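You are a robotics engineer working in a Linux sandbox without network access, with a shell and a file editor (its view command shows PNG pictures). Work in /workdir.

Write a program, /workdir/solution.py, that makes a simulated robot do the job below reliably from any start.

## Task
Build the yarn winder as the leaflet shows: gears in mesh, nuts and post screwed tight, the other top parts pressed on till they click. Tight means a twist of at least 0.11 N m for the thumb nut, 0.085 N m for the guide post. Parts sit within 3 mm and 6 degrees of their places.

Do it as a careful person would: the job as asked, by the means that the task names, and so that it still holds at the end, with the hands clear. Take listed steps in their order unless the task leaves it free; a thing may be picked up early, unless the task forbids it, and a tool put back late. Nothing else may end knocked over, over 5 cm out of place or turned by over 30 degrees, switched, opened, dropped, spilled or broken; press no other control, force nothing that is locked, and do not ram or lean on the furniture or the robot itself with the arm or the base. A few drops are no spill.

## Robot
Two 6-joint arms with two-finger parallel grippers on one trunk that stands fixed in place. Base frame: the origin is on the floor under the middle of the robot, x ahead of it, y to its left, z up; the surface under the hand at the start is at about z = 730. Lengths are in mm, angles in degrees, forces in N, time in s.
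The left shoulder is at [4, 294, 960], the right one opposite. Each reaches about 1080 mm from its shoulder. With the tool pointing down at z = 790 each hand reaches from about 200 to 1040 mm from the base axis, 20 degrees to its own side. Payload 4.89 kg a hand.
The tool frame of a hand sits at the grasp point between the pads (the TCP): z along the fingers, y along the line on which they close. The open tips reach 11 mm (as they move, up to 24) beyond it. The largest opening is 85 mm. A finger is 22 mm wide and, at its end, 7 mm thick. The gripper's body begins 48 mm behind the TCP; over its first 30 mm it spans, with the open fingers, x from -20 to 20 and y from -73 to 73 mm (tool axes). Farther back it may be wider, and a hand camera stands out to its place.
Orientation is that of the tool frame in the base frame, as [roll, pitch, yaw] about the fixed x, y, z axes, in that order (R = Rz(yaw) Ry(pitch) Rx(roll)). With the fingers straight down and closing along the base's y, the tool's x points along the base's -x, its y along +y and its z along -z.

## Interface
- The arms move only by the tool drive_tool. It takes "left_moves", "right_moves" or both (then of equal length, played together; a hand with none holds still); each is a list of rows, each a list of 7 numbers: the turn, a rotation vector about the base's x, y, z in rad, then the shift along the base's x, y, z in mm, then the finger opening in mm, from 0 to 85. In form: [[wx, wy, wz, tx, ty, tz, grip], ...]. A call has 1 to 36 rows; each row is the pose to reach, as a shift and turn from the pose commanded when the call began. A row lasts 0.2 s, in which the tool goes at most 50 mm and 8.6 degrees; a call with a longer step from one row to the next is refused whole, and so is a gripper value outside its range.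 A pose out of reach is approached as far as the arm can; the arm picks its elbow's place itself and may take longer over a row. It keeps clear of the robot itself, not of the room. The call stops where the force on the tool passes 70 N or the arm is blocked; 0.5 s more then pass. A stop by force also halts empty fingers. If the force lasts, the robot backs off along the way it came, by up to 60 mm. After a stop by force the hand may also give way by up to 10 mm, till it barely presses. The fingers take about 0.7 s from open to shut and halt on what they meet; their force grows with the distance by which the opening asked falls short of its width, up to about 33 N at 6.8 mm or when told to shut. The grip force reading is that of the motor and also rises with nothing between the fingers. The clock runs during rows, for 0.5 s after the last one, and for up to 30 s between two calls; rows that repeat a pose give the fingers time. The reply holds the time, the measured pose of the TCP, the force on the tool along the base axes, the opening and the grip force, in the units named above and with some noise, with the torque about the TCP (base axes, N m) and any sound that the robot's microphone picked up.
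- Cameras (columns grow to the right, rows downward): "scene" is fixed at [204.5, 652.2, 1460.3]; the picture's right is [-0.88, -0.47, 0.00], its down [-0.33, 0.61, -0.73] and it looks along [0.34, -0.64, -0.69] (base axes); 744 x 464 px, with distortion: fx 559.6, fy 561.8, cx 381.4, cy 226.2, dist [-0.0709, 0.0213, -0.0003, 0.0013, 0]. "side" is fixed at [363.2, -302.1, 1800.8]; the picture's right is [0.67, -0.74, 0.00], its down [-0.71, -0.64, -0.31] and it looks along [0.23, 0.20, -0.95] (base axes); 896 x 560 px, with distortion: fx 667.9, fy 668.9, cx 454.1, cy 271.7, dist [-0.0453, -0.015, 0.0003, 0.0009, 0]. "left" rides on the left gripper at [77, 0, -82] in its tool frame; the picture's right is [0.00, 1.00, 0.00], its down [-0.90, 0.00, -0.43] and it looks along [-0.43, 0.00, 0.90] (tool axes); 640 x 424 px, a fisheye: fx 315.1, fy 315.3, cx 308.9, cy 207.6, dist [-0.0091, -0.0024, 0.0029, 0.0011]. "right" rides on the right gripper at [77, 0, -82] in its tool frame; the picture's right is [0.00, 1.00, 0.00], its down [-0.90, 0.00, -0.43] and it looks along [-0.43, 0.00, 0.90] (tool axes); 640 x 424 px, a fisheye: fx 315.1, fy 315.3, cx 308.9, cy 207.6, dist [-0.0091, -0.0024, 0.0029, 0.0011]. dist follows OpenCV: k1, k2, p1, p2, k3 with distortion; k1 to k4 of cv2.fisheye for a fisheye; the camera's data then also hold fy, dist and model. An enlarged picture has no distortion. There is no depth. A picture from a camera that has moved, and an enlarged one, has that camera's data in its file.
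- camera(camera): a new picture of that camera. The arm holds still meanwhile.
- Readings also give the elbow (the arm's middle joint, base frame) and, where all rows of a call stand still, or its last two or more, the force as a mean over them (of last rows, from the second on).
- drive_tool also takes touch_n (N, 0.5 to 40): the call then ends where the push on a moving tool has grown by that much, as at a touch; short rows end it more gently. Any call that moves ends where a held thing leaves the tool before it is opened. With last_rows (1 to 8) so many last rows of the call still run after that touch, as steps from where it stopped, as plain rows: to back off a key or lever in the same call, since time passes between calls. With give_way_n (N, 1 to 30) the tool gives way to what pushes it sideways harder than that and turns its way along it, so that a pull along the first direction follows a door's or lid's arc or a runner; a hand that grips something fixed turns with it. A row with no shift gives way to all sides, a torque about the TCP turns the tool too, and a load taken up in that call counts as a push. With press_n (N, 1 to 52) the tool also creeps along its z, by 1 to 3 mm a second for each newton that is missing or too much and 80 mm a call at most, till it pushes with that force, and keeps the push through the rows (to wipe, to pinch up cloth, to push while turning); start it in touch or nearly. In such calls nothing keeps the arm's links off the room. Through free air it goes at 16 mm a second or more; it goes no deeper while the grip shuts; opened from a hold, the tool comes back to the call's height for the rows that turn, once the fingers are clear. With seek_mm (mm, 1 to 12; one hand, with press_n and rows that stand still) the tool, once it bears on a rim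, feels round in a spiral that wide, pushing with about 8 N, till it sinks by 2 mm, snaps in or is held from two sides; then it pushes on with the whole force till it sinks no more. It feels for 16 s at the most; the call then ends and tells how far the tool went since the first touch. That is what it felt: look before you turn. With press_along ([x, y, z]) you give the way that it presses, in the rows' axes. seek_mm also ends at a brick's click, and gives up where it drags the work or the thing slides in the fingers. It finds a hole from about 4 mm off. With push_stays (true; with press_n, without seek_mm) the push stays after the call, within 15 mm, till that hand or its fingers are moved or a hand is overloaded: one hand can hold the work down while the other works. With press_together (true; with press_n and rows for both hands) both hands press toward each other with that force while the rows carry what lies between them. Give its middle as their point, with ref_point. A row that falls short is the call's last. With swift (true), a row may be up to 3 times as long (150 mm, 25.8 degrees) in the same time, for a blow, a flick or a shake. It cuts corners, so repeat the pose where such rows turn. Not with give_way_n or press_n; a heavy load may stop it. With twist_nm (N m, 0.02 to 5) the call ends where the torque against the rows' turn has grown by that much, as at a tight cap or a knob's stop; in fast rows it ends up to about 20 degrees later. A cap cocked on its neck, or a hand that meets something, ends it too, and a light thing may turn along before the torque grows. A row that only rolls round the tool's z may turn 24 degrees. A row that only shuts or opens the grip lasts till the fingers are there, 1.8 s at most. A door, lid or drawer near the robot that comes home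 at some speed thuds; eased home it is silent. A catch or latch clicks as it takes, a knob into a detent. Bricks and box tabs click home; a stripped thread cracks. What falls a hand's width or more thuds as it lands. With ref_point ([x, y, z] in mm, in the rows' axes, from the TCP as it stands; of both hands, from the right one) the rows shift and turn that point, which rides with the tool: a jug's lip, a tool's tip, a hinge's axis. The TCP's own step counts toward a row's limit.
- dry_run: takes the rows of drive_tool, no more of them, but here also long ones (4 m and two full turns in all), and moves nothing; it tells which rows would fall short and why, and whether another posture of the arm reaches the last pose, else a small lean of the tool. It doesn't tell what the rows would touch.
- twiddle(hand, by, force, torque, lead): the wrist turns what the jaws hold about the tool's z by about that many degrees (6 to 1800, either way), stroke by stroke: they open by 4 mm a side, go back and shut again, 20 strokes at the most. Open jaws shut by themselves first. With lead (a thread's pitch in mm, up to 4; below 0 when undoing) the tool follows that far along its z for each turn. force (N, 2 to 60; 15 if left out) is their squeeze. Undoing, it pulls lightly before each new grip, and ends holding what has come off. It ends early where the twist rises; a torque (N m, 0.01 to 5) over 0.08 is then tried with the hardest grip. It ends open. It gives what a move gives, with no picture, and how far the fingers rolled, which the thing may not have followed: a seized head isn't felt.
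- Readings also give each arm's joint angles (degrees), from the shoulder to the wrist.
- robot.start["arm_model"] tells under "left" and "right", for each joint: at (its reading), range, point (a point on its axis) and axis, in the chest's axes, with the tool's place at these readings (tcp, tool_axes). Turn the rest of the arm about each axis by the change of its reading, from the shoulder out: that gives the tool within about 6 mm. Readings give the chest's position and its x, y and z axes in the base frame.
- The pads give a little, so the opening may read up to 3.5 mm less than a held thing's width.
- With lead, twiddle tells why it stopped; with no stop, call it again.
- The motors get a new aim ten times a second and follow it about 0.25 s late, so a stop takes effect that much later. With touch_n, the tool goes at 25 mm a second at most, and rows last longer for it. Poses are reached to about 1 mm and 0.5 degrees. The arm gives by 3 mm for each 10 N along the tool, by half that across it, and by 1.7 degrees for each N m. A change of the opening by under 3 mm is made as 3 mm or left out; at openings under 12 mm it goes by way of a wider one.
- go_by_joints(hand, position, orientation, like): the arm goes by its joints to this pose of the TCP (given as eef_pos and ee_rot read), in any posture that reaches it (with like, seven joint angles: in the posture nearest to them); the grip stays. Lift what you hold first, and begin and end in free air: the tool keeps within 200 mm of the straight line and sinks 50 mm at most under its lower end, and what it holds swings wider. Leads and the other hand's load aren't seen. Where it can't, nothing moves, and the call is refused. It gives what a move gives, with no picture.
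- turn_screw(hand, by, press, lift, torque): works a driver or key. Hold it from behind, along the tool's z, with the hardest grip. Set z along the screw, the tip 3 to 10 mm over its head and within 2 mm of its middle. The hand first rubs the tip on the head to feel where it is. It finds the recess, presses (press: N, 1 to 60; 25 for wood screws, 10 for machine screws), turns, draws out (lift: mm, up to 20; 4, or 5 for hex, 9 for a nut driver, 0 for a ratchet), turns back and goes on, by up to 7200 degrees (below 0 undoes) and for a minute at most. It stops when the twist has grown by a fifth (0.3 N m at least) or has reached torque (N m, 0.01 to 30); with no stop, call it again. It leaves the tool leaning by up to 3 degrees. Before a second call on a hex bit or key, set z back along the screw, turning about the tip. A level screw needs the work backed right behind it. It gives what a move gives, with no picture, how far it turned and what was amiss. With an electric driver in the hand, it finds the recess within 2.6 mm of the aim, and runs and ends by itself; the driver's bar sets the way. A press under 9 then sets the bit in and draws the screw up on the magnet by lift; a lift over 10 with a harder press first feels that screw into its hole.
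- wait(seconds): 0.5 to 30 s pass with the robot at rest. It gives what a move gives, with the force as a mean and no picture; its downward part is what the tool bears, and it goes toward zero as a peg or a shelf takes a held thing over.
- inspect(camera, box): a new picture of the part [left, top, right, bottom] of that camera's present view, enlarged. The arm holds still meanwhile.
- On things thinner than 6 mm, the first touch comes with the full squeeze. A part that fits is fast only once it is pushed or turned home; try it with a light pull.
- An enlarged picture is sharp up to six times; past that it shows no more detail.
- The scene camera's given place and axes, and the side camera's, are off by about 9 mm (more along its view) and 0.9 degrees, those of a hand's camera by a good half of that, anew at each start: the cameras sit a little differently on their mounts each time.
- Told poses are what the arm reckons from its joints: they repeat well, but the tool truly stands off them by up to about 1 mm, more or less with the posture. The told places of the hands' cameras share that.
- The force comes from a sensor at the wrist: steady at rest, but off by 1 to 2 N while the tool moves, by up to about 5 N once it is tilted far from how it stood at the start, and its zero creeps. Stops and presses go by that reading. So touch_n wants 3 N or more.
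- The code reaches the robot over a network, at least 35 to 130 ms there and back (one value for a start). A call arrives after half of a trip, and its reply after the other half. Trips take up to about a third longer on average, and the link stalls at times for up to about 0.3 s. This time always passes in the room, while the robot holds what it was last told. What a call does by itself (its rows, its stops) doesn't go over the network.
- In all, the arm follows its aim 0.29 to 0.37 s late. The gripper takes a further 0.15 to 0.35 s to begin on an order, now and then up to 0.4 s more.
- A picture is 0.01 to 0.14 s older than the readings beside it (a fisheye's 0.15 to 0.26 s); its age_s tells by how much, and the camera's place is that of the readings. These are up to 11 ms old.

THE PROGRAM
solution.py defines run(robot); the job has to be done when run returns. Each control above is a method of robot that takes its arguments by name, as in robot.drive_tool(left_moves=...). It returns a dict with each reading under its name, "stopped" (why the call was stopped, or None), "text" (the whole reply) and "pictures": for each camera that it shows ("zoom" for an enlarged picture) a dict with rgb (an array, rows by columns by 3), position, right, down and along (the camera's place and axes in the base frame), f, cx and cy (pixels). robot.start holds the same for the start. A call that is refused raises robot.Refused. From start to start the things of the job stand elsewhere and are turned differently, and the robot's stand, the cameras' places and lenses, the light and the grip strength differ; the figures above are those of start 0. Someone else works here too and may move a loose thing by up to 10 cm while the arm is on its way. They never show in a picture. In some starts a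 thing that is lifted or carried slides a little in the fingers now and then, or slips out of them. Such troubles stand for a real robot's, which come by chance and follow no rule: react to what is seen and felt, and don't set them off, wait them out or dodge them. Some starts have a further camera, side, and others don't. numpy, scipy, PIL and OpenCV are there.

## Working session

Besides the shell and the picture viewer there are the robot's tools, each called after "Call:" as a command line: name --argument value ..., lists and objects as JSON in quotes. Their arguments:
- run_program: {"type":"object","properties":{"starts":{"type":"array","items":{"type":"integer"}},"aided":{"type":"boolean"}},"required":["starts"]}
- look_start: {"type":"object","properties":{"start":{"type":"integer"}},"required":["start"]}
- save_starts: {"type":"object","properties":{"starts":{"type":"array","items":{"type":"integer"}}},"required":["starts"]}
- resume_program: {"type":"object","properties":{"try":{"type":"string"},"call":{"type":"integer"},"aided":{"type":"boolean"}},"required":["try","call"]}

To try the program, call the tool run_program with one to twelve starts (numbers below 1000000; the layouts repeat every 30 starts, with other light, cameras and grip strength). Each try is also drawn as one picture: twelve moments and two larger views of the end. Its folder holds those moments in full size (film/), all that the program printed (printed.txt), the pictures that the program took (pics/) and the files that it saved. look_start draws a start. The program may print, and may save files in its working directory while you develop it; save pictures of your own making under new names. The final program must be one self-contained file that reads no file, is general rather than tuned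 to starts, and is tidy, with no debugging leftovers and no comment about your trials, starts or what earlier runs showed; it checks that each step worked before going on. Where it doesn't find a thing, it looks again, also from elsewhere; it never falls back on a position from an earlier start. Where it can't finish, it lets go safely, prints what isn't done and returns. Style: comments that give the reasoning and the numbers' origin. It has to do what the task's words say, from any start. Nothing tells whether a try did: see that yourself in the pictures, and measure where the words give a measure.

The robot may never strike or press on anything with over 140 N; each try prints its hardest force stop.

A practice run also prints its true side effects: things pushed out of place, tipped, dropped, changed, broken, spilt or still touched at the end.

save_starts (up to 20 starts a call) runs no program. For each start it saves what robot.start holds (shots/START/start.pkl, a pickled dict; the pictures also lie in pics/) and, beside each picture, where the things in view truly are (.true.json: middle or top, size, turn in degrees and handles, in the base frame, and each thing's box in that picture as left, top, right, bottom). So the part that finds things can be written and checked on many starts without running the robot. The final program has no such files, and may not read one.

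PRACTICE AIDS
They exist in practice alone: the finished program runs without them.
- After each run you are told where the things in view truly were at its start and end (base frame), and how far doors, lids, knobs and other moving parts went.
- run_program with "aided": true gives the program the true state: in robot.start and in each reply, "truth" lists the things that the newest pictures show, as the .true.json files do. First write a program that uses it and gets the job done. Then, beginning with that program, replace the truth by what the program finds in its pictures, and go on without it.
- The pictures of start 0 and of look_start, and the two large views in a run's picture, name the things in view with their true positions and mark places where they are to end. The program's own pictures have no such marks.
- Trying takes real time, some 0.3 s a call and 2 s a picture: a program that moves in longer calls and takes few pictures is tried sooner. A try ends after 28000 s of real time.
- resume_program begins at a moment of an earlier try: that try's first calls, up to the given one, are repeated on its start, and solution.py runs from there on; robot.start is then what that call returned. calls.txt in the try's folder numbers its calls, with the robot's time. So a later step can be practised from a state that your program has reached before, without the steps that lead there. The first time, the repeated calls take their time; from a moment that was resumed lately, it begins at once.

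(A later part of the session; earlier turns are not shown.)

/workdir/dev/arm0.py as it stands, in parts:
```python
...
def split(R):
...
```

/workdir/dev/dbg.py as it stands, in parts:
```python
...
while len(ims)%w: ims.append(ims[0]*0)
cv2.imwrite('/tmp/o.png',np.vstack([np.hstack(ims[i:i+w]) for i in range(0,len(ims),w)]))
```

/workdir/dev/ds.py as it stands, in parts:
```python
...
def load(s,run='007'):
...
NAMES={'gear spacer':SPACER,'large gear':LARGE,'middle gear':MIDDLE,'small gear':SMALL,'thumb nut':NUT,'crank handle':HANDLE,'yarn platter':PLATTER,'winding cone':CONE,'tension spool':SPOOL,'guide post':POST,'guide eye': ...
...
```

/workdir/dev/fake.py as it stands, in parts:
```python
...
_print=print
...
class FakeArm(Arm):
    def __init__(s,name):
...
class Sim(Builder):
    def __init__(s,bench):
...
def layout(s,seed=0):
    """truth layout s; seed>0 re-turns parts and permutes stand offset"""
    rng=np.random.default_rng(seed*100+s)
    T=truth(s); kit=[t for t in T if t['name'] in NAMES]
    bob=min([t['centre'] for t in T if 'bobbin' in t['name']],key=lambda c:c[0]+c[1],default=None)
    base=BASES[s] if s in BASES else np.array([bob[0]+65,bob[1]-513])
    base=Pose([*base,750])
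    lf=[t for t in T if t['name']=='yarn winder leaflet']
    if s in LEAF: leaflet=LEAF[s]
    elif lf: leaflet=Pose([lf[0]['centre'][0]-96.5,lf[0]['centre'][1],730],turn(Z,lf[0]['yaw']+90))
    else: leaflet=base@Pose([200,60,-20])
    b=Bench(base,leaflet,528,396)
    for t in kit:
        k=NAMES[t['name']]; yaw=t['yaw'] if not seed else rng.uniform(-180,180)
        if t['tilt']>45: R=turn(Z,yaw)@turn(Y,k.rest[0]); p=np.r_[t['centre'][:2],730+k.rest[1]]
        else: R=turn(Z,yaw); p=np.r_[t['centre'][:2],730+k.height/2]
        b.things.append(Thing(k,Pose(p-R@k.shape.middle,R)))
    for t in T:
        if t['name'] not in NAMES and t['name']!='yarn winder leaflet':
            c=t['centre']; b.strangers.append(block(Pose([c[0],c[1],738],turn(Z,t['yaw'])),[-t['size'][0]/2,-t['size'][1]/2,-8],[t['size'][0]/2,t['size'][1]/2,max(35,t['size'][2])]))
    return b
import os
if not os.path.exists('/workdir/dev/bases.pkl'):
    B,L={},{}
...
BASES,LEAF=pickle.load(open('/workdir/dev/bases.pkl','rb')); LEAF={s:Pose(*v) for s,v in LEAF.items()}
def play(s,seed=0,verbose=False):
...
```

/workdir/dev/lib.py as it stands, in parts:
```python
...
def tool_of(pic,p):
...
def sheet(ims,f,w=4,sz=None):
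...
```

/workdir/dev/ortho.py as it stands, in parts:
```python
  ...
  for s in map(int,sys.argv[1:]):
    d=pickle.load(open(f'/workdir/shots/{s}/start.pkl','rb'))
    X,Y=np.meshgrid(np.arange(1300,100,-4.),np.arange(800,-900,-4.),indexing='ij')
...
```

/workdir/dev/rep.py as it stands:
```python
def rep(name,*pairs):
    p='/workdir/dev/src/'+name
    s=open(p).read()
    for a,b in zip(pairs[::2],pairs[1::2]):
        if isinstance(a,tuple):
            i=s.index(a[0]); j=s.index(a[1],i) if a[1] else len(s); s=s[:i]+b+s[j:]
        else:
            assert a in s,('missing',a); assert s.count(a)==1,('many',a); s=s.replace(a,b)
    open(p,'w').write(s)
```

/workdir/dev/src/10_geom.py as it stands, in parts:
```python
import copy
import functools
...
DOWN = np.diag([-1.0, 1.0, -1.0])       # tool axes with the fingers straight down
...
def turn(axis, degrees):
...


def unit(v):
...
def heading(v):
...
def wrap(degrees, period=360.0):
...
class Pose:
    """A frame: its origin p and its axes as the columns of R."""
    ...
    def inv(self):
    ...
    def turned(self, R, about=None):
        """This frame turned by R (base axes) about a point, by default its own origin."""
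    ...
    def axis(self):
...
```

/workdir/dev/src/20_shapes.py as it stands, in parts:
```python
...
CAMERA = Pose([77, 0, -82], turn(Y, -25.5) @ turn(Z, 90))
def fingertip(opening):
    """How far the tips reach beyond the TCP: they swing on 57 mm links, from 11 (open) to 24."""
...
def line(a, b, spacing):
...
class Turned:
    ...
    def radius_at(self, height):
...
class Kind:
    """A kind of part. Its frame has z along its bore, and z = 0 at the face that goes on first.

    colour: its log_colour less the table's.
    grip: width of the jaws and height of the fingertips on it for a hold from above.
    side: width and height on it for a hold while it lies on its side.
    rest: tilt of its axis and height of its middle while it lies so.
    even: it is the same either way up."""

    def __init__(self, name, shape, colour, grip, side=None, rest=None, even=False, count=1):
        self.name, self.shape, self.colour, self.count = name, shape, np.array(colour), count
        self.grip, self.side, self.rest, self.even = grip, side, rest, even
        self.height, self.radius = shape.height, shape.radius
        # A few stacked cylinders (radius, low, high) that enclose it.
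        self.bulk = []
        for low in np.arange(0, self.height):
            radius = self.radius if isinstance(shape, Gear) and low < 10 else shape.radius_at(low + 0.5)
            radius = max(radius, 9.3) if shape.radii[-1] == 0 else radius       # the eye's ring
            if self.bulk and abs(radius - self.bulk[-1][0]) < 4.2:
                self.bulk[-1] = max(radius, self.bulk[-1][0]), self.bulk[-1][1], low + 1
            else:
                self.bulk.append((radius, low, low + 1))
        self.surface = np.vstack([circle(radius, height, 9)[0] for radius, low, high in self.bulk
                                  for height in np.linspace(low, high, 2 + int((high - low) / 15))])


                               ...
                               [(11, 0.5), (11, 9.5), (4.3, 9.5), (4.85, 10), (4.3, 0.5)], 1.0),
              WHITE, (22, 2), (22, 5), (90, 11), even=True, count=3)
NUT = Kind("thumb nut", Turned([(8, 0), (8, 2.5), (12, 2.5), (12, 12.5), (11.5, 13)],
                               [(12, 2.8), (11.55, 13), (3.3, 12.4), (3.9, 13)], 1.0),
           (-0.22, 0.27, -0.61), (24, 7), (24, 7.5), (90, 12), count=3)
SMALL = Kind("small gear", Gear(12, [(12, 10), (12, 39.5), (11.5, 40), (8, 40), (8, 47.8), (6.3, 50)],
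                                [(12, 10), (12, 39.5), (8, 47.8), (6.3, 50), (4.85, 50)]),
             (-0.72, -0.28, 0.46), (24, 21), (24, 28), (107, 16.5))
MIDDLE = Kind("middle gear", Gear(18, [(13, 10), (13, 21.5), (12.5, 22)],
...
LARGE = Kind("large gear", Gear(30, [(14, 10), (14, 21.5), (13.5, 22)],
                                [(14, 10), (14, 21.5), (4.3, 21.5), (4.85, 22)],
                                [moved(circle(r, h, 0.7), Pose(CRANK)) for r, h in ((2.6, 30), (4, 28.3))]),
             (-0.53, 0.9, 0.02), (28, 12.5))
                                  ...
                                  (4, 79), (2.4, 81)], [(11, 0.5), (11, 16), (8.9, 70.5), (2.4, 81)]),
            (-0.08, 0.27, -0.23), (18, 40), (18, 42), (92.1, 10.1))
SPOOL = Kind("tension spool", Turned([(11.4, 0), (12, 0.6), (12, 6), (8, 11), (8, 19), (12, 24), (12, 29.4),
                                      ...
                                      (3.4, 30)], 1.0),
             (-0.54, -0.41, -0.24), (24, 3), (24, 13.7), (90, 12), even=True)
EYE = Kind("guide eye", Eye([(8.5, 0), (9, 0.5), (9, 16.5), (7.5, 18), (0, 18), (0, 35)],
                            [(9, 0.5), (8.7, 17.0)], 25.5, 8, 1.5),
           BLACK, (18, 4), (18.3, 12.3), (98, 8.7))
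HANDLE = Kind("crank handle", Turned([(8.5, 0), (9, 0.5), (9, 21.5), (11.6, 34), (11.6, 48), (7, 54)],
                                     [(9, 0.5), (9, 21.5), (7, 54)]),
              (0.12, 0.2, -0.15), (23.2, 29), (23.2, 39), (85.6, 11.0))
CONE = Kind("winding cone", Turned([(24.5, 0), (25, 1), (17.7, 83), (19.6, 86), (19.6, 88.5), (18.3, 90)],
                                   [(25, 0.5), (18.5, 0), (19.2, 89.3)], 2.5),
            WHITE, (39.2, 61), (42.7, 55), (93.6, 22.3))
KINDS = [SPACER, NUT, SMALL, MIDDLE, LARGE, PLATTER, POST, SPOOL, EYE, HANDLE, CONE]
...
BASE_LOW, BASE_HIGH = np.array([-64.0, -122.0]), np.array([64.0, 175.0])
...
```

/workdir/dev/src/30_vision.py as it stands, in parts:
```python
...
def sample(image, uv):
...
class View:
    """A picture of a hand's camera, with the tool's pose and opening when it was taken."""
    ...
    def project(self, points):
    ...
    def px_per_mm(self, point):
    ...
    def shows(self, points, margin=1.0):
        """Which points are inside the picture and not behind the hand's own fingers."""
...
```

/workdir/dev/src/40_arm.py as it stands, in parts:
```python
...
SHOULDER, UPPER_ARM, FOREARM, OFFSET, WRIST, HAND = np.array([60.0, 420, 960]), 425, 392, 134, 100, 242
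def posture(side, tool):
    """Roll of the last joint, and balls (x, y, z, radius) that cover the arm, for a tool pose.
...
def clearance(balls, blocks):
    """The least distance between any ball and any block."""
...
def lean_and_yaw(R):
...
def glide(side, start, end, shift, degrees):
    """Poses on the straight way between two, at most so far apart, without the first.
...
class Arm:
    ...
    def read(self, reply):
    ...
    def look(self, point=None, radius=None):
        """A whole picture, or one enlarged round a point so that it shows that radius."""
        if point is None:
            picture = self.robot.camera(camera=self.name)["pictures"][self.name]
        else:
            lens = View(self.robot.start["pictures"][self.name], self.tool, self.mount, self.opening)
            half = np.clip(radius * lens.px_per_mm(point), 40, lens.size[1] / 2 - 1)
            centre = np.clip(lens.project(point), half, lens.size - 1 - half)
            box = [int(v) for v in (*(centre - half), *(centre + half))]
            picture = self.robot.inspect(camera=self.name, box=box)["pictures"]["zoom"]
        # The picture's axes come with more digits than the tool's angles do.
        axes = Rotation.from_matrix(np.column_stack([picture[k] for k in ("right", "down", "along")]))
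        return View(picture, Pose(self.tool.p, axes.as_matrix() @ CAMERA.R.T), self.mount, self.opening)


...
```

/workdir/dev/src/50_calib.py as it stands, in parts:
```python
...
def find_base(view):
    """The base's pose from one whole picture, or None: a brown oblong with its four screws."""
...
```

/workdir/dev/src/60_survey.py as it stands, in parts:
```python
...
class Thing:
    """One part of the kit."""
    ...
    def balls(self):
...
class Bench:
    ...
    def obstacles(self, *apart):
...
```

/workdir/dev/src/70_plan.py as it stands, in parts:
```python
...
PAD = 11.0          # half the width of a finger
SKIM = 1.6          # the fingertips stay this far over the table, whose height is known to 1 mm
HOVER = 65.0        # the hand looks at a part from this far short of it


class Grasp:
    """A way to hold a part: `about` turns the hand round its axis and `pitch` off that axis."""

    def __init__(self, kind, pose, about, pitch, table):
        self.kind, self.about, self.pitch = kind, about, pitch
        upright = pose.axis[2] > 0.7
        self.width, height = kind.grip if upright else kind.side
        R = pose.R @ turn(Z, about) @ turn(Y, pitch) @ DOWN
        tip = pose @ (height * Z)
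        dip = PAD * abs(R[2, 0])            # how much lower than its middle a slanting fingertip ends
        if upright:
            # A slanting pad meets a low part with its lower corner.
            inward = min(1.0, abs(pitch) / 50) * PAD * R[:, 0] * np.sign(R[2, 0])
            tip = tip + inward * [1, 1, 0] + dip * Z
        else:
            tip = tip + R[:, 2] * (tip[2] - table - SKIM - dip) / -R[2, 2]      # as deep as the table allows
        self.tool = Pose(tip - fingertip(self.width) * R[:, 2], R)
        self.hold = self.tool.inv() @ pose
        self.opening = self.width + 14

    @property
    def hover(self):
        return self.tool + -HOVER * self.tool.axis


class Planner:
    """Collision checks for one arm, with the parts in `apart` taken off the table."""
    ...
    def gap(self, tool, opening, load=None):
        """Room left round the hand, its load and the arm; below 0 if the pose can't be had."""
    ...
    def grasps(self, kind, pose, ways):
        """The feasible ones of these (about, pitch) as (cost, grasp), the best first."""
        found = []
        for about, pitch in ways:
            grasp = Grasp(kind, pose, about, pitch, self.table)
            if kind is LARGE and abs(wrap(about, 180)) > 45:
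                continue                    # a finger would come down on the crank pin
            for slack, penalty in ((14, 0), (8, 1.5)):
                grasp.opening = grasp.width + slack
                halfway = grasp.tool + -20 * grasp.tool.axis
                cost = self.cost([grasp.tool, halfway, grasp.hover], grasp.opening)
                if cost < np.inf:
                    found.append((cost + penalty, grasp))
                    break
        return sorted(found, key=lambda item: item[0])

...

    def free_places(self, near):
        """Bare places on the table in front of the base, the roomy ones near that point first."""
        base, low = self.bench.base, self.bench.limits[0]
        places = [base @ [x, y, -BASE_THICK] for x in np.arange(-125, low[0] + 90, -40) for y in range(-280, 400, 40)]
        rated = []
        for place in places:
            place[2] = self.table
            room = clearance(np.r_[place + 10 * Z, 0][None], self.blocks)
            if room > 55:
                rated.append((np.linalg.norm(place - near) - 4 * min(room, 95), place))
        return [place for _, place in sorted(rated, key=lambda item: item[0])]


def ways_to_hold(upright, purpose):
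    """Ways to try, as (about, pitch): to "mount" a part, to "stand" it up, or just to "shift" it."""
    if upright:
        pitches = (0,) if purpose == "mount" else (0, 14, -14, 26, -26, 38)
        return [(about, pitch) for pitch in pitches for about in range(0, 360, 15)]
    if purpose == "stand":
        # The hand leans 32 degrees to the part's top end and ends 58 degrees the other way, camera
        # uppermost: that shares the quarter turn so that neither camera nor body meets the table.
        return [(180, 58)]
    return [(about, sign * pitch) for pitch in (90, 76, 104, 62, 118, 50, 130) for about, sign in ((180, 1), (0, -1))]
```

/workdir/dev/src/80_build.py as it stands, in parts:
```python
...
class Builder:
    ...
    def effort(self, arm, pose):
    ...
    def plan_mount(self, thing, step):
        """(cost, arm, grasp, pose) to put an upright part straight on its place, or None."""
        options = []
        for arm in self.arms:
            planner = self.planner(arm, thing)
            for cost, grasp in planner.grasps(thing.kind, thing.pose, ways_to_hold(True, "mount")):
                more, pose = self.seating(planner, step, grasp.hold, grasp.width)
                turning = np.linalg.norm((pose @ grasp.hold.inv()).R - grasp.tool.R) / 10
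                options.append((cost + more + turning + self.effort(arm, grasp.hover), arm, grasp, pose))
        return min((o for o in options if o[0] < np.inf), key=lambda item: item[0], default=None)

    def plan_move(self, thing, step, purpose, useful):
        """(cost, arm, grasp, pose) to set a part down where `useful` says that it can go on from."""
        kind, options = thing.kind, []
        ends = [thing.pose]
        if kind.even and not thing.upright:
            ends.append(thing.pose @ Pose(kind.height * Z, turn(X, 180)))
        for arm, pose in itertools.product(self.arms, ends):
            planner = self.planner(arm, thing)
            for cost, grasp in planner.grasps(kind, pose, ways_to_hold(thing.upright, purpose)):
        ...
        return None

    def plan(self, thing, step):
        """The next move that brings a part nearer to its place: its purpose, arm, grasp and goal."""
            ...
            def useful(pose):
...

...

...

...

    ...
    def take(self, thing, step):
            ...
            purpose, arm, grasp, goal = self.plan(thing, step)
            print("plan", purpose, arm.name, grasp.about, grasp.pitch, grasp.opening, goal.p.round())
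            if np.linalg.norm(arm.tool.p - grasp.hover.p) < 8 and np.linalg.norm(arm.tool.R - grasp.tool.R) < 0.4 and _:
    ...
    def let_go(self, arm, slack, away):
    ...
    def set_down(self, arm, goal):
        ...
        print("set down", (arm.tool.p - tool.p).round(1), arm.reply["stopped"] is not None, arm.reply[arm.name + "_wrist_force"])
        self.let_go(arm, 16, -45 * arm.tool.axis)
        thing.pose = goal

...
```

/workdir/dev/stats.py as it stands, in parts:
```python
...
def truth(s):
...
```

```bash
cd /workdir && cat > /tmp/t.py <<'EOF'
__name__='x'
exec(open('/workdir/dev/fake.py').read())
old=Planner.route
def route(self,start,goal,opening,load=None):
    r=old(self,start,goal,opening,load)
    if r is None:
        f=lambda p:(p.p.round(),np.degrees(lean_and_yaw(p.R)[0]).round(),round(lean_and_yaw(p.R)[1]),round(self.gap(p,opening,load),1),posture(self.arm.side,p) and round(posture(self.arm.side,p)[0]))
        _print("NOROUTE",self.arm.name,f(start),f(goal),opening,load is not None)
        global LAST; LAST=(self,start,goal,opening,load)
        top=max(start.p[2],goal.p[2])
        for rise in (35,100):
            cs=[Pose([*p.p[:2],top+rise],p.R) for p in (start,goal)]+[goal]
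            _print([ [round(min(99,self.gap(p,opening,load)),0) for p in glide(self.arm.side,a,b,30,16)] for a,b in zip([start]+cs,cs)])
    return r
Planner.route=route
play(0)
EOF
python3 /tmp/t.py 2>&1 | sed 's/np.float64//g'
```

```text
NOROUTE right (array([ 913., -289.,  771.]), array([ 18., -21.,   0.]), 41, 9.4, 43) (array([ 488., -320.,  773.]), array([-18., -22.,   0.]), -39, 65.4, -42) 24 True
[[10.0, 10.0], [14.0, 18.0, 27.0, 43.0, 55.0, 61.0, 68.0, 72.0, 76.0, 79.0, 82.0, 85.0, 88.0, 90.0, 88.0], [76.0, 65.0]]
[[10.0, 10.0, 13.0, 14.0], [18.0, 30.0, 41.0, 48.0, 55.0, 61.0, 68.0, 74.0, 76.0, 79.0, 81.0, 83.0, 84.0, 84.0, 84.0], [88.0, 92.0, 81.0, 65.0]]
NOROUTE right (array([434., 111., 808.]), array([-50., -29.,   0.]), 120, 15.3, 44) (array([455.,  98., 886.]), array([-20.,   0.,   0.]), 90, 48.5, 42) 58.7 False
[[20.0, -0.0, -28.0, -44.0], [-37.0, -21.0, 3.0, 33.0, 68.0], [65.0, 48.0]]
[[21.0, -3.0, -33.0, -44.0, -44.0, -44.0], [-37.0, -21.0, 3.0, 33.0, 68.0], [68.0, 68.0, 68.0, 48.0]]
0 0 calls 236 shifts 3 cpu 15 ['tension spool on the pin: no free way for the hand rel [ 300. -237.] abs [ 920. -283.] dir -139', 'winding cone on the small: no free way for the hand rel [-165.  120.] abs [455.  74.] dir 0']
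```

```bash
cd /workdir && cat > /tmp/t.py <<'EOF'
__name__='x'
exec(open('/workdir/dev/fake.py').read())
rows=[]
for s in range(20):
    d=pickle.load(open(f'shots/{s}/start.pkl','rb')); pic=d['pictures']['left']
    v=View(pic,tool_of(pic,d['left_eef_pos']),CAMERA,85); b=find_base(v)
    bp=np.array([np.round((b.p[0]-620)/50)*50+620,np.round((b.p[1]+46)/50)*50-46]); BASES.setdefault(s,bp)
    for t in truth(s):
        if t['name'] in NAMES:
            c=np.array(t['centre'][:2]); r=min(np.linalg.norm(c-[60,420*k]) for k in(1,-1))
            rows.append((t['name'],s,c,c-bp,r,t['tilt']))
    _print(s,b.p.round(),bp,end='; ')
pickle.dump((BASES,{s:(l.p,l.R) for s,l in LEAF.items()}),open('dev/bases.pkl','wb'))
_print()
for n in NAMES:
    R=[r for r in rows if r[0]==n]; rel=np.array([r[3] for r in R])
    _print(n,rel.min(0),rel.max(0),'far',sorted([int(r[4]) for r in R])[-5:],'near',sorted([int(r[4]) for r in R])[:2])
im=np.full((900,1300,3),255,np.uint8)
for n,s,c,rel,r,tl in rows:
    cv2.putText(im,n.split()[-1][:2] if 'gear' not in n.split()[-1] else n[0].upper(),(int(650-rel[1]*1.2),int(520-rel[0]*1.2)),0,.45,(0,0,255) if tl>45 else (0,0,0))
cv2.rectangle(im,(int(650-175*1.2),int(520-64*1.2)),(int(650+122*1.2),int(520+64*1.2)),(0,99,0))
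cv2.imwrite('/tmp/o.png',im)
EOF
python3 /tmp/t.py
```

```text
0 [619. -38. 750.] [620. -46.]; 1 [665. -51. 750.] [670. -46.]; 2 [673. -50. 750.] [670. -46.]; 3 [ 768. -155.  750.] [ 770. -146.]; 4 [ 616. -154.  750.] [ 620. -146.]; 5 [ 720. -122.  750.] [ 720. -146.]; 6 [ 622. -150.  750.] [ 620. -146.]; 7 [ 619. -149.  750.] [ 620. -146.]; 8 [670. -46. 750.] [670. -46.]; 9 [668. -53. 750.] [670. -46.]; 10 [ 670. -151.  750.] [ 670. -146.]; 11 [767. -44. 750.] [770. -46.]; 12 [719. -59. 750.] [720. -46.]; 13 [ 719. -141.  750.] [ 720. -146.]; 14 [664. -50. 750.] [670. -46.]; 15 [671. -44. 750.] [670. -46.]; 16 [622. -95. 750.] [620. -96.]; 17 [665. -50. 750.] [670. -46.]; 18 [675. -94. 750.] [670. -96.]; 19 [ 616. -101.  750.] [620. -96.]; 
gear spacer [-272. -419.] [210.  83.] far [817, 827, 833, 909, 927] near [379, 412]
large gear [-203. -423.] [207. -12.] far [704, 746, 767, 789, 797] near [375, 420]
middle gear [-255. -446.] [267. -33.] far [744, 759, 827, 828, 877] near [341, 366]
small gear [-266. -373.] [251. -21.] far [788, 804, 822, 851, 872] near [426, 519]
thumb nut [-257.  -43.] [255. 504.] far [838, 867, 869, 869, 884] near [389, 479]
crank handle [-268. -444.] [301. 103.] far [832, 851, 855, 912, 1011] near [344, 350]
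yarn platter [-191.  -68.] [188. 489.] far [775, 783, 815, 827, 908] near [470, 474]
winding cone [-209.   85.] [258. 434.] far [701, 718, 758, 777, 840] near [407, 436]
tension spool [-261. -369.] [300. -20.] far [791, 805, 810, 870, 948] near [303, 435]
guide post [-216.   48.] [271. 383.] far [811, 811, 884, 887, 899] near [447, 502]
guide eye [-228.  110.] [231. 440.] far [767, 778, 814, 844, 879] near [439, 453]
```

View /tmp/o.png

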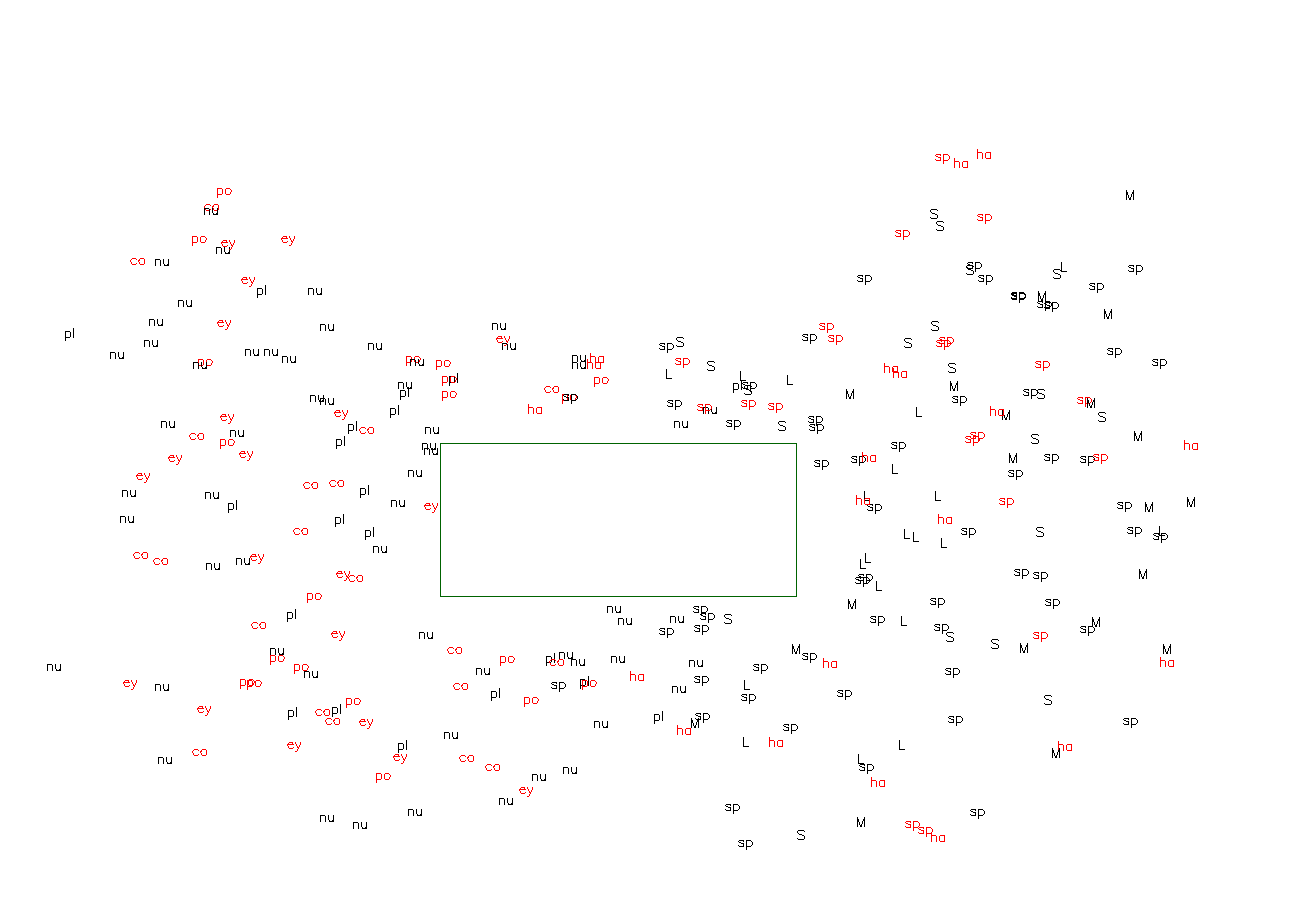

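```bash
cd /workdir && cat > /tmp/p.py <<'EOF'
exec(open('dev/rep.py').read())
rep('70_plan.py',
('    def __init__(self, kind, pose, about, pitch, table):','    @property'),
'''    def __init__(self, kind, pose, about, pitch, slack, table):
        self.kind, self.about, self.pitch = kind, about, pitch
        upright = pose.axis[2] > 0.7
        self.width, height = kind.grip if upright else kind.side
        self.opening = self.width + slack
        R = pose.R @ turn(Z, about) @ turn(Y, pitch) @ DOWN
        tip = pose @ (height * Z)
        # How much lower than their middle the slanting fingertips (7 mm thick) end.
        dip = PAD * abs(R[2, 0]) + (self.opening / 2 + 7) * abs(R[2, 1])
        if upright:
            # A slanting pad meets a low part with its lower corner.
            inward = min(1.0, abs(pitch) / 50) * PAD * R[:, 0] * np.sign(R[2, 0])
            tip, self.sound = tip + inward * [1, 1, 0] + dip * Z, True
        else:
            # As deep as the table allows; the pads have to reach past the part's thickest line.
            depth = (tip[2] - table - SKIM - dip) / -R[2, 2]
            tip = tip + depth * R[:, 2]
            self.sound = depth * abs(np.sin(np.radians(pitch))) + PAD * abs(np.cos(np.radians(pitch))) > 2.5
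        self.tool = Pose(tip - fingertip(self.width) * R[:, 2], R)
        self.hold = self.tool.inv() @ pose

''',
('            grasp = Grasp(kind, pose, about, pitch, self.table)','        return sorted(found'),
'''            if kind in (LARGE, EYE) and pose.axis[2] > 0.7 and abs(wrap(about - 90 * (kind is EYE), 180)) > 45:
                continue                    # a finger would come down on the crank pin or the ring
            for slack, penalty in ((14, 0), (8, 1.5), (5, 4)):
                grasp = Grasp(kind, pose, about, pitch, slack, self.table)
                halfway = grasp.tool + -20 * grasp.tool.axis
                cost = self.cost([grasp.tool, halfway, grasp.hover], grasp.opening) if grasp.sound else np.inf
                if cost < np.inf:
                    found.append((cost + penalty + 8 * abs(grasp.tool.R[2, 1]), grasp))
                    break
''',
('    def route(self','    def free_places'),
'''    def detours(self, start, goal):
        """Corners of ways to try: the straight one, then ever higher and wider ones, then random ones."""
        yield [goal]
        shoulder, top = SHOULDER * [1, self.arm.side, 1], max(start.p[2], goal.p[2])
        for rise, back in sorted(itertools.product((0, 15, 35, 60, 100, 150, 220), (0, 70, 160, 280)), key=sum):
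            lifted = [Pose([*pose.p[:2], top + rise], pose.R) for pose in (start, goal)]
            drawn = [pose + back * unit((shoulder - pose.p) * [1, 1, 0]) for pose in lifted]
            # At arm's length the hand can only rise as it draws back.
            lifted = [pose if posture(self.arm.side, pose) else None for pose in lifted]
            yield [pose for pose in (lifted[0], *(drawn if back else ()), lifted[1], goal) if pose]
        chance = np.random.default_rng(0)
        for _ in range(120):
            out = [pose + (chance.normal(25 * Z, 25) - chance.uniform(0, 90) * pose.axis) for pose in (start, goal)]
            middle = Pose(chance.normal((start.p + goal.p + shoulder) / 3 + 40 * Z, 70),
                          turn(Z, lean_and_yaw((start, goal)[chance.integers(2)].R)[1]) @ DOWN)
            if all(posture(self.arm.side, pose) for pose in (*out, middle)):
                yield [out[0], middle, out[1], goal]

    def route(self, start, goal, opening, load=None):
        """Corners of the lowest free way to the goal; None if there is none.

        A low way keeps a part's fall short if it slips."""
        ends = [(self.gap(pose, opening, load), pose.p) for pose in (start, goal)]
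        # 12 mm of room allow for cut corners; near the ends there needn't be more than they have.
        for room, growth in ((12, 0.15), (8, 0.05), (4, 0.02)):
            for corners in self.detours(start, goal):
                poses = [pose for a, b in zip([start] + corners, corners)
                         for pose in glide(self.arm.side, a, b, 12, 6)]
                poses = [pose for first in range(7) for pose in poses[first::7]]      # a coarse pass first
                if all(self.gap(pose, opening, load) >= min(room, *(
                        max(gap, -3) - 1 + growth * np.linalg.norm(pose.p - p) for gap, p in ends)) for pose in poses):
                    return corners
        return None

''',
'''    return [(about, sign * pitch) for pitch in (90, 76, 104, 62, 118, 50, 130) for about, sign in ((180, 1), (0, -1))]''',
'''    return [(about + roll, sign * pitch) for roll in (0, 11, -11, 20, -20) for pitch in (90, 76, 104, 62, 118, 50, 130)
            for about, sign in ((180, 1), (0, -1))]''')
EOF
python3 /tmp/p.py
python3 - <<'EOF'
s=open('/workdir/dev/fake.py').read()
s=s.replace("    else: leaflet=base@Pose([200,60,-20])","""    else:
        rel=np.array([t['centre'] for t in kit])[:,:2]-base.p[:2]
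        opts=[(x,y) for y in (50,20,80,0,104) for x in (190,202,230,300) if not ((rel[:,0]>x-35)&(abs(rel[:,1]-y)<245)).any()]
        leaflet=base@Pose([*min(opts,key=lambda o:o[0]),-20])""")
open('/workdir/dev/fake.py','w').write(s)
EOF
(timeout 570 python3 dev/fake.py "range(0,10)" "[0,1]" > /tmp/a.txt 2>&1 &) ; timeout 570 python3 dev/fake.py "range(10,20)" "[0,1]" > /tmp/b.txt 2>&1; sleep 5; cat /tmp/a.txt /tmp/b.txt
```

```text
0 0 calls 279 shifts 3 cpu 19 []
1 0 calls 294 shifts 4 cpu 21 []
2 0 calls 285 shifts 3 cpu 20 []
3 0 calls 308 shifts 5 cpu 20 []
4 0 calls 278 shifts 3 cpu 19 []
5 0 calls 281 shifts 3 cpu 20 []
6 0 calls 271 shifts 3 cpu 20 ['thumb nut on the middle: no way to take the thumb nut rel [-77.  37.] abs [ 543. -109.] dir 0']
7 0 calls 273 shifts 2 cpu 18 []
8 0 calls 278 shifts 3 cpu 21 []
9 0 calls 274 shifts 2 cpu 21 []
0 1 calls 306 shifts 5 cpu 22 []
1 1 calls 257 shifts 3 cpu 20 ['spacer on the large: no way to take the spacer rel [ 77. -63.] abs [ 748. -109.] dir 0', 'spacer on the middle: no way to take the spacer rel [  44. -136.] abs [ 715. -182.] dir 0']
2 1 calls 292 shifts 4 cpu 22 []
3 1 calls 298 shifts 4 cpu 19 []
4 1 calls 267 shifts 2 cpu 17 []
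5 1 calls 258 shifts 1 cpu 17 []
6 1 calls 292 shifts 4 cpu 23 []
7 1 calls 244 shifts 0 cpu 15 []
10 0 calls 286 shifts 3 cpu 18 []
11 0 calls 250 shifts 2 cpu 15 ['crank handle on the crank: no way to take the crank handle rel [  59. -444.] abs [ 829. -490.] dir -153']
12 0 calls 244 shifts 2 cpu 18 ['crank handle on the crank: no way to take the crank handle rel [ 89. 103.] abs [809.  57.] dir 118']
13 0 calls 298 shifts 4 cpu 21 []
14 0 calls 249 shifts 1 cpu 18 ['thumb nut on the middle: no way to take the thumb nut rel [ 77. -19.] abs [747. -65.] dir 0']
15 0 calls 271 shifts 2 cpu 19 []
16 0 calls 271 shifts 2 cpu 17 []
17 0 calls 247 shifts 2 cpu 18 ['guide eye on the stud: no way to take the guide eye rel [  9. 189.] abs [679. 143.] dir 51']
18 0 calls 258 shifts 1 cpu 16 []
19 0 calls 257 shifts 1 cpu 17 []
10 1 calls 286 shifts 3 cpu 19 []
11 1 calls 297 shifts 4 cpu 21 []
12 1 calls 298 shifts 4 cpu 22 []
13 1 calls 242 shifts 1 cpu 18 ['crank handle on the crank: no free way for the hand rel [126.  54.] abs [846. -92.] dir 75']
14 1 calls 269 shifts 3 cpu 21 ['thumb nut on the middle: no way to take the thumb nut rel [ 77. -19.] abs [747. -65.] dir 0']
15 1 calls 273 shifts 2 cpu 19 []
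16 1 calls 282 shifts 3 cpu 21 []
17 1 calls 257 shifts 3 cpu 20 ['guide eye on the stud: no way to take the guide eye rel [  9. 189.] abs [679. 143.] dir 144']
18 1 calls 276 shifts 2 cpu 18 []
19 1 calls 244 shifts 0 cpu 14 []
```

```bash
cd /workdir && cat > /tmp/t.py <<'EOF'
__name__='x'
exec(open('/workdir/dev/fake.py').read())
ims=[]
near=[]
for s in range(20):
    for t in truth(s):
        if t['name'] in NAMES:
            rel=np.array(t['centre'][:2])-BASES[s]; d=np.linalg.norm(np.maximum(np.maximum(BASE_LOW-rel,rel-BASE_HIGH),0))
            near.append((round(d),t['name'],s,rel,t))
near.sort(key=lambda r:r[0])
for n in NAMES: _print(n,[(r[0],r[2]) for r in near if r[1]==n][:5])
for d,n,s,rel,t in [r for r in near if r[4]['tilt']>45][:8]:
    st=pickle.load(open(f'shots/{s}/start.pkl','rb')); best=None
    for c in('left','right'):
        pic=st['pictures'][c]; v=View(pic,tool_of(pic,st[c+'_eef_pos']),CAMERA,85); p=np.array(t['centre'])
        if v.shows(p[None])[0] and (best is None or v.px_per_mm(p)>best.px_per_mm(p)): best=v
    if best is None: continue
    g=np.arange(60,-60,-.3); P=np.stack(np.broadcast_arrays(p[0]+g[:,None],p[1]+g[None],740.),-1)
    im=sample(best.pic['rgb'],best.project(P)); cv2.putText(im,f"{s} {n} d{d} yaw{t['yaw']}",(5,20),0,.6,(255,255,0)); ims.append(im)
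sheet(ims,'/tmp/o.png',4)
EOF
python3 /tmp/t.py; cat /tmp/a.txt | tail -2
```

```text
gear spacer [(13, 1), (13, 2), (14, 1), (14, 3), (19, 6)]
large gear [(49, 13), (52, 7), (54, 19), (55, 14), (56, 11)]
middle gear [(43, 18), (48, 1), (54, 15), (109, 0), (134, 11)]
small gear [(22, 6), (35, 5), (41, 15), (61, 17), (81, 0)]
thumb nut [(13, 6), (13, 14), (15, 9), (16, 4), (17, 10)]
crank handle [(25, 12), (48, 16), (53, 19), (62, 13), (63, 0)]
yarn platter [(45, 12), (49, 6), (50, 1), (52, 18), (55, 4)]
winding cone [(42, 6), (47, 3), (57, 18), (68, 16), (77, 2)]
tension spool [(27, 9), (28, 8), (31, 14), (66, 10), (89, 17)]
guide post [(36, 11), (38, 8), (50, 3), (51, 17), (55, 14)]
guide eye [(14, 17), (84, 7), (87, 1), (92, 9), (97, 18)]
8 1 calls 304 shifts 5 cpu 23 []
9 1 calls 293 shifts 4 cpu 21 []
```

View /tmp/o.png

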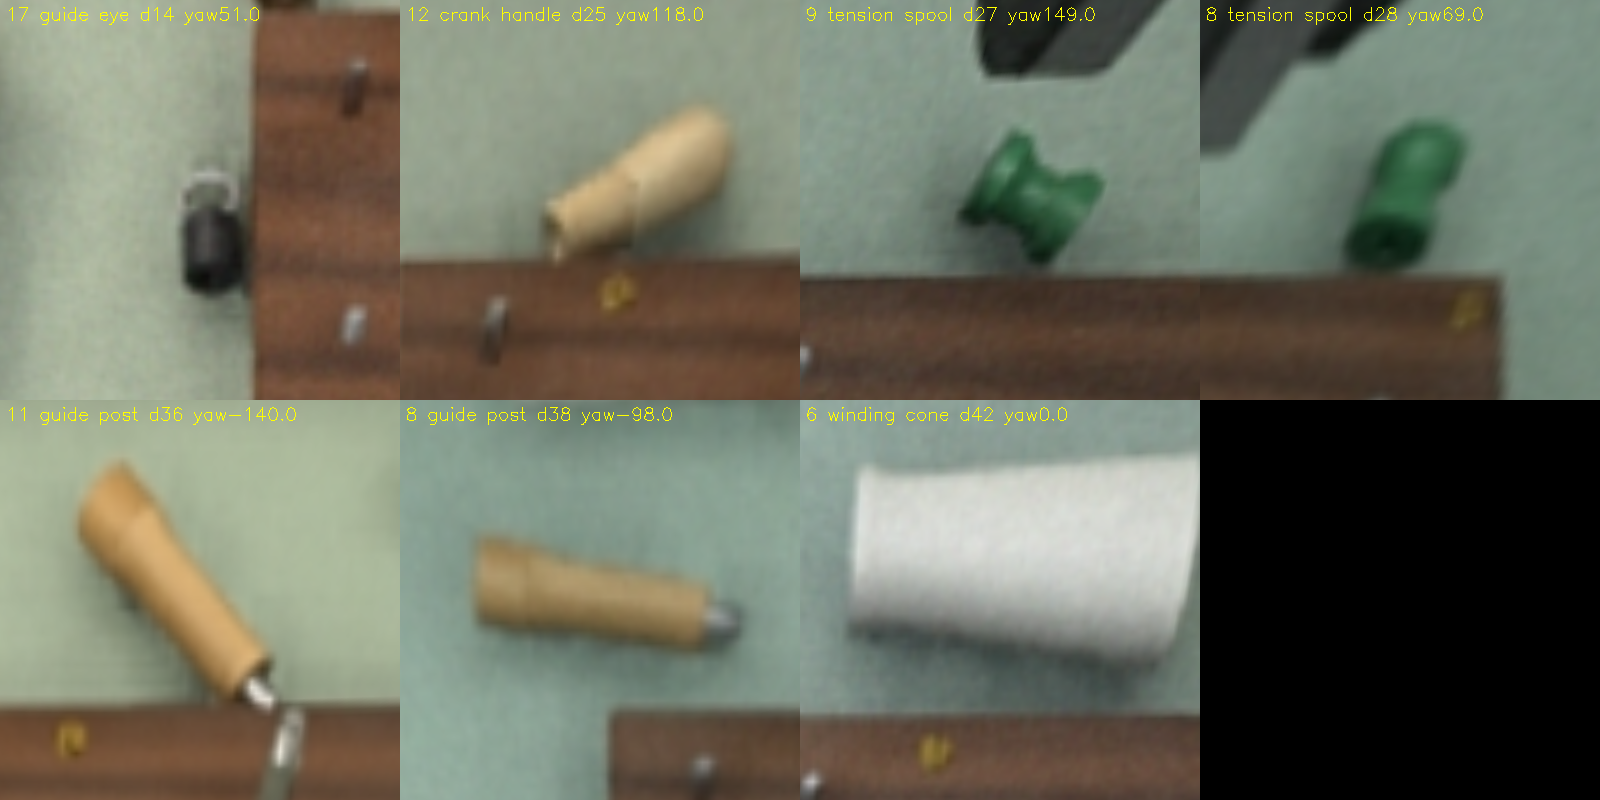

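```bash
cd /workdir && cat > /tmp/p.py <<'EOF'
exec(open('dev/rep.py').read())
rep('70_plan.py',
('class Grasp:','    @property'),
'''Way = collections.namedtuple("Way", "about pitch shift endwise", defaults=(0, False))


class Grasp:
    """A hold on a part. The hand is turned `about` the part's axis, pitched off that axis and
    shifted along its own x; `endwise` puts the pads on the two ends of a lying part."""

    def __init__(self, kind, pose, way, slack, table):
        upright, self.way = pose.axis[2] > 0.7, way
        if upright:
            # Turns count from the base's edges, so that some hold runs right along them.
            frame = pose if kind in (LARGE, EYE) else pose @ Pose([0, 0, 0], turn(Z, -heading(pose.R[:, 0])))
            self.width, height = kind.grip
        elif way.endwise:
            frame, self.width, height = pose @ Pose(kind.shape.middle, turn(X, 90)), kind.height, 0
        else:
            frame, height = pose, kind.side
        R = frame.R @ turn(Z, way.about) @ turn(Y, way.pitch) @ DOWN
        tip = frame @ (height * Z) + way.shift * R[:, 0]
        sine, cosine = abs(np.sin(np.radians(way.pitch))), abs(np.cos(np.radians(way.pitch)))
        if not upright and not way.endwise:
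            crossing = height + way.shift / (R[:, 0] @ pose.axis)
            self.width = 2 * kind.shape.radius_at(crossing + np.linspace(-PAD, PAD, 23) / sine).max()
        self.opening = min(self.width + slack, 85)
        # How much lower than their middle the slanting fingertips (7 mm thick) end.
        dip = PAD * abs(R[2, 0]) + (self.opening / 2 + 7) * abs(R[2, 1])
        if upright:
            # A slanting pad meets a low part with its lower corner.
            inward = min(1.0, abs(way.pitch) / 50) * PAD * R[:, 0] * np.sign(R[2, 0])
            tip, self.sound = tip + inward * [1, 1, 0] + dip * Z, True
        else:
            # As deep as the table allows, or 8 mm past the axis; the pads must reach past it.
            rise = (tip - frame.p - (tip - frame.p) @ frame.axis * frame.axis)[2]
            depth = min((tip[2] - table - SKIM - dip) / -R[2, 2], 8 + rise / -R[2, 2] + 11 * cosine)
            tip = tip + depth * R[:, 2]
            self.sound = depth * sine - rise + PAD * cosine > 2.5 and self.width > 15
        self.tool = Pose(tip - fingertip(self.width) * R[:, 2], R)
        self.hold = self.tool.inv() @ pose

''',
('        """The feasible ones of these (about, pitch)','        return sorted(found'),
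'''        """The feasible ones of these ways as (cost, grasp), the best first."""
        found = []
        for way in ways:
            for slack, penalty in ((14, 0), (8, 1.5), (5, 4)):
                grasp = Grasp(kind, pose, way, slack, self.table)
                halfway = grasp.tool + -20 * grasp.tool.axis
                cost = self.cost([grasp.tool, halfway, grasp.hover], grasp.opening) if grasp.sound else np.inf
                if cost < np.inf:
                    found.append((cost + penalty + 8 * abs(grasp.tool.R[2, 1]) + abs(way.shift) / 8, grasp))
                    break
''',
('def ways_to_hold',None),
'''def ways_to_hold(thing, purpose):
    """Lists of ways to "mount" a part, to "stand" it up or just to "shift" it, the plain ones first."""
    kind = thing.kind
    if thing.upright:
        # No finger may come down on the crank pin or on the eye's ring.
        turns = [about for about in range(0, 360, 15) if kind not in (LARGE, EYE)
                 or abs(wrap(about - 90 * (kind is EYE), 180)) <= 45]
        if purpose == "mount":
            return [[Way(about, 0) for about in turns]]
        return [[Way(*way) for way in itertools.product(turns, (0, 14, -14, 26, -26, 38), shifts)]
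                for shifts in ([0], [-5, 5])]
    if purpose == "stand":
        # The hand leans 32 degrees to the part's top end and ends 58 degrees the other way, camera
        # uppermost: that shares the quarter turn so that neither camera nor body meets the table.
        return [[Way(180, 58)]]

    def ways(rolls, shifts, endwise=False):
        return [Way(about + roll, sign * pitch, sign * shift, endwise) for about, sign in ((180, 1), (0, -1))
                for roll in rolls for pitch in (90, 76, 104, 62, 118, 50, 130) for shift in shifts]

    ends = kind.side - np.array([3, kind.height - 5])
    return [ways([0], [0]), ways([11, -11, 20, -20], [0]) + ways([0, 11, -11], [*ends, *-ends])
            + (ways([0, 8, -8], [0, -5, 5], True) if kind.height < 83 else [])]


''')
rep('10_geom.py','import copy','import collections\nimport copy')
rep('20_shapes.py','    side: width and height on it for a hold while it lies on its side.','    side: the height on it for a hold while it lies on its side.',
'(22, 2), (22, 5), (90, 11)','(22, 2), 5, (90, 11)','(24, 7), (24, 7.5),','(24, 7), 7.5,','(24, 21), (24, 28),','(24, 21), 28,',
'(18, 40), (18, 42),','(18, 40), 42,','(24, 3), (24, 13.7),','(24, 3), 13.7,','(18, 4), (18.3, 12.3),','(18, 4), 12.3,','(23.2, 29), (23.2, 39),','(23.2, 29), 39,','(39.2, 61), (42.7, 55),','(39.2, 61), 55,')
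rep('80_build.py','ways_to_hold(True, "mount"))','ways_to_hold(thing, "mount")[0])',
('        kind, options = thing.kind, []','    def plan(self'),
'''        kind, ends = thing.kind, [thing.pose]
        if kind.even and purpose == "stand":
            ends.append(thing.pose @ Pose(kind.height * Z, turn(X, 180)))
        for ways in ways_to_hold(thing, purpose):
            options = []
            for arm, pose in itertools.product(self.arms, ends):
                planner = self.planner(arm, thing)
                options += [(cost + 3 * (grasp.tool.axis[2] + 1) + self.effort(arm, grasp.hover), planner, grasp, pose)
                            for cost, grasp in planner.grasps(kind, pose, ways)]
            for cost, planner, grasp, pose in sorted(options, key=lambda item: item[0])[:6]:
                for place in planner.free_places((thing.middle + self.bench.base.p) / 2)[:12]:
                    start = Pose(place) if purpose == "stand" else pose + (place - thing.middle) * [1, 1, 0]
                    targets = []
                    for yaw in range(0, 360, 20):
                        target = start.turned(turn(Z, yaw), place)
                        tool = target @ grasp.hold.inv()
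                        clear = tool + -BACK * tool.axis
                        more = planner.cost([tool + 1.0 * Z, tool + 25 * Z, clear, clear + 60 * Z], grasp.opening)
                        targets.append((more + np.linalg.norm(tool.R - grasp.tool.R) / 10, target))
                    for more, target in sorted(targets, key=lambda item: item[0])[:8]:
                        if more < 6 and useful(target):
                            return cost + more, planner.arm, grasp, target
        return None

''','grasp.about, grasp.pitch,','tuple(grasp.way),','self.let_go(arm, 16, -45 * arm.tool.axis)','self.let_go(arm, 14, -BACK * arm.tool.axis)')
rep('70_plan.py','HOVER = 65.0','BACK = 50.0         # the hand draws back this far from a part that it has set down\nHOVER = 65.0')
s=open('/workdir/dev/fake.py').read()
s=s.replace("""        b.things.append(Thing(k,Pose(p-R@k.shape.middle,R)))""","""        th=Thing(k,Pose(p-R@k.shape.middle,R))
        for _ in range(300):
            if clearance(th.balls(),b.obstacles())>0.5: break
            th.pose=th.pose.turned(turn(Z,rng.uniform(0,360)),p)
        b.things.append(th)""")
open('/workdir/dev/fake.py','w').write(s)
EOF
python3 /tmp/p.py
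(timeout 570 python3 dev/fake.py "[0,1,3,6,11]" "[0,1,2]" > /tmp/a.txt 2>&1 &) ; timeout 570 python3 dev/fake.py "[12,13,14,17,9]" "[0,1,2]" > /tmp/b.txt 2>&1; sleep 15; cat /tmp/a.txt /tmp/b.txt
```

```text
0 0 calls 279 shifts 3 cpu 19 []
1 0 calls 293 shifts 4 cpu 21 []
3 0 calls 308 shifts 5 cpu 21 []
6 0 calls 272 shifts 2 cpu 17 []
11 0 calls 285 shifts 3 cpu 19 []
0 1 calls 307 shifts 5 cpu 23 []
1 1 calls 280 shifts 3 cpu 18 []
3 1 calls 299 shifts 4 cpu 16 []
6 1 calls 280 shifts 3 cpu 19 []
11 1 calls 295 shifts 4 cpu 18 []
0 2 calls 294 shifts 4 cpu 20 []
1 2 calls 270 shifts 2 cpu 17 []
3 2 calls 295 shifts 4 cpu 18 []
6 2 calls 256 shifts 1 cpu 15 []
11 2 calls 298 shifts 4 cpu 20 []
12 0 calls 279 shifts 3 cpu 21 []
13 0 calls 298 shifts 4 cpu 20 []
14 0 calls 261 shifts 1 cpu 17 []
17 0 calls 286 shifts 3 cpu 21 []
9 0 calls 274 shifts 2 cpu 17 []
12 1 calls 295 shifts 4 cpu 23 []
13 1 calls 261 shifts 1 cpu 15 []
14 1 calls 281 shifts 3 cpu 18 []
17 1 calls 293 shifts 4 cpu 21 []
9 1 calls 293 shifts 4 cpu 23 []
12 2 calls 298 shifts 4 cpu 22 []
13 2 calls 269 shifts 2 cpu 16 []
14 2 calls 284 shifts 3 cpu 19 []
17 2 calls 269 shifts 2 cpu 18 []
9 2 calls 274 shifts 2 cpu 15 []
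```

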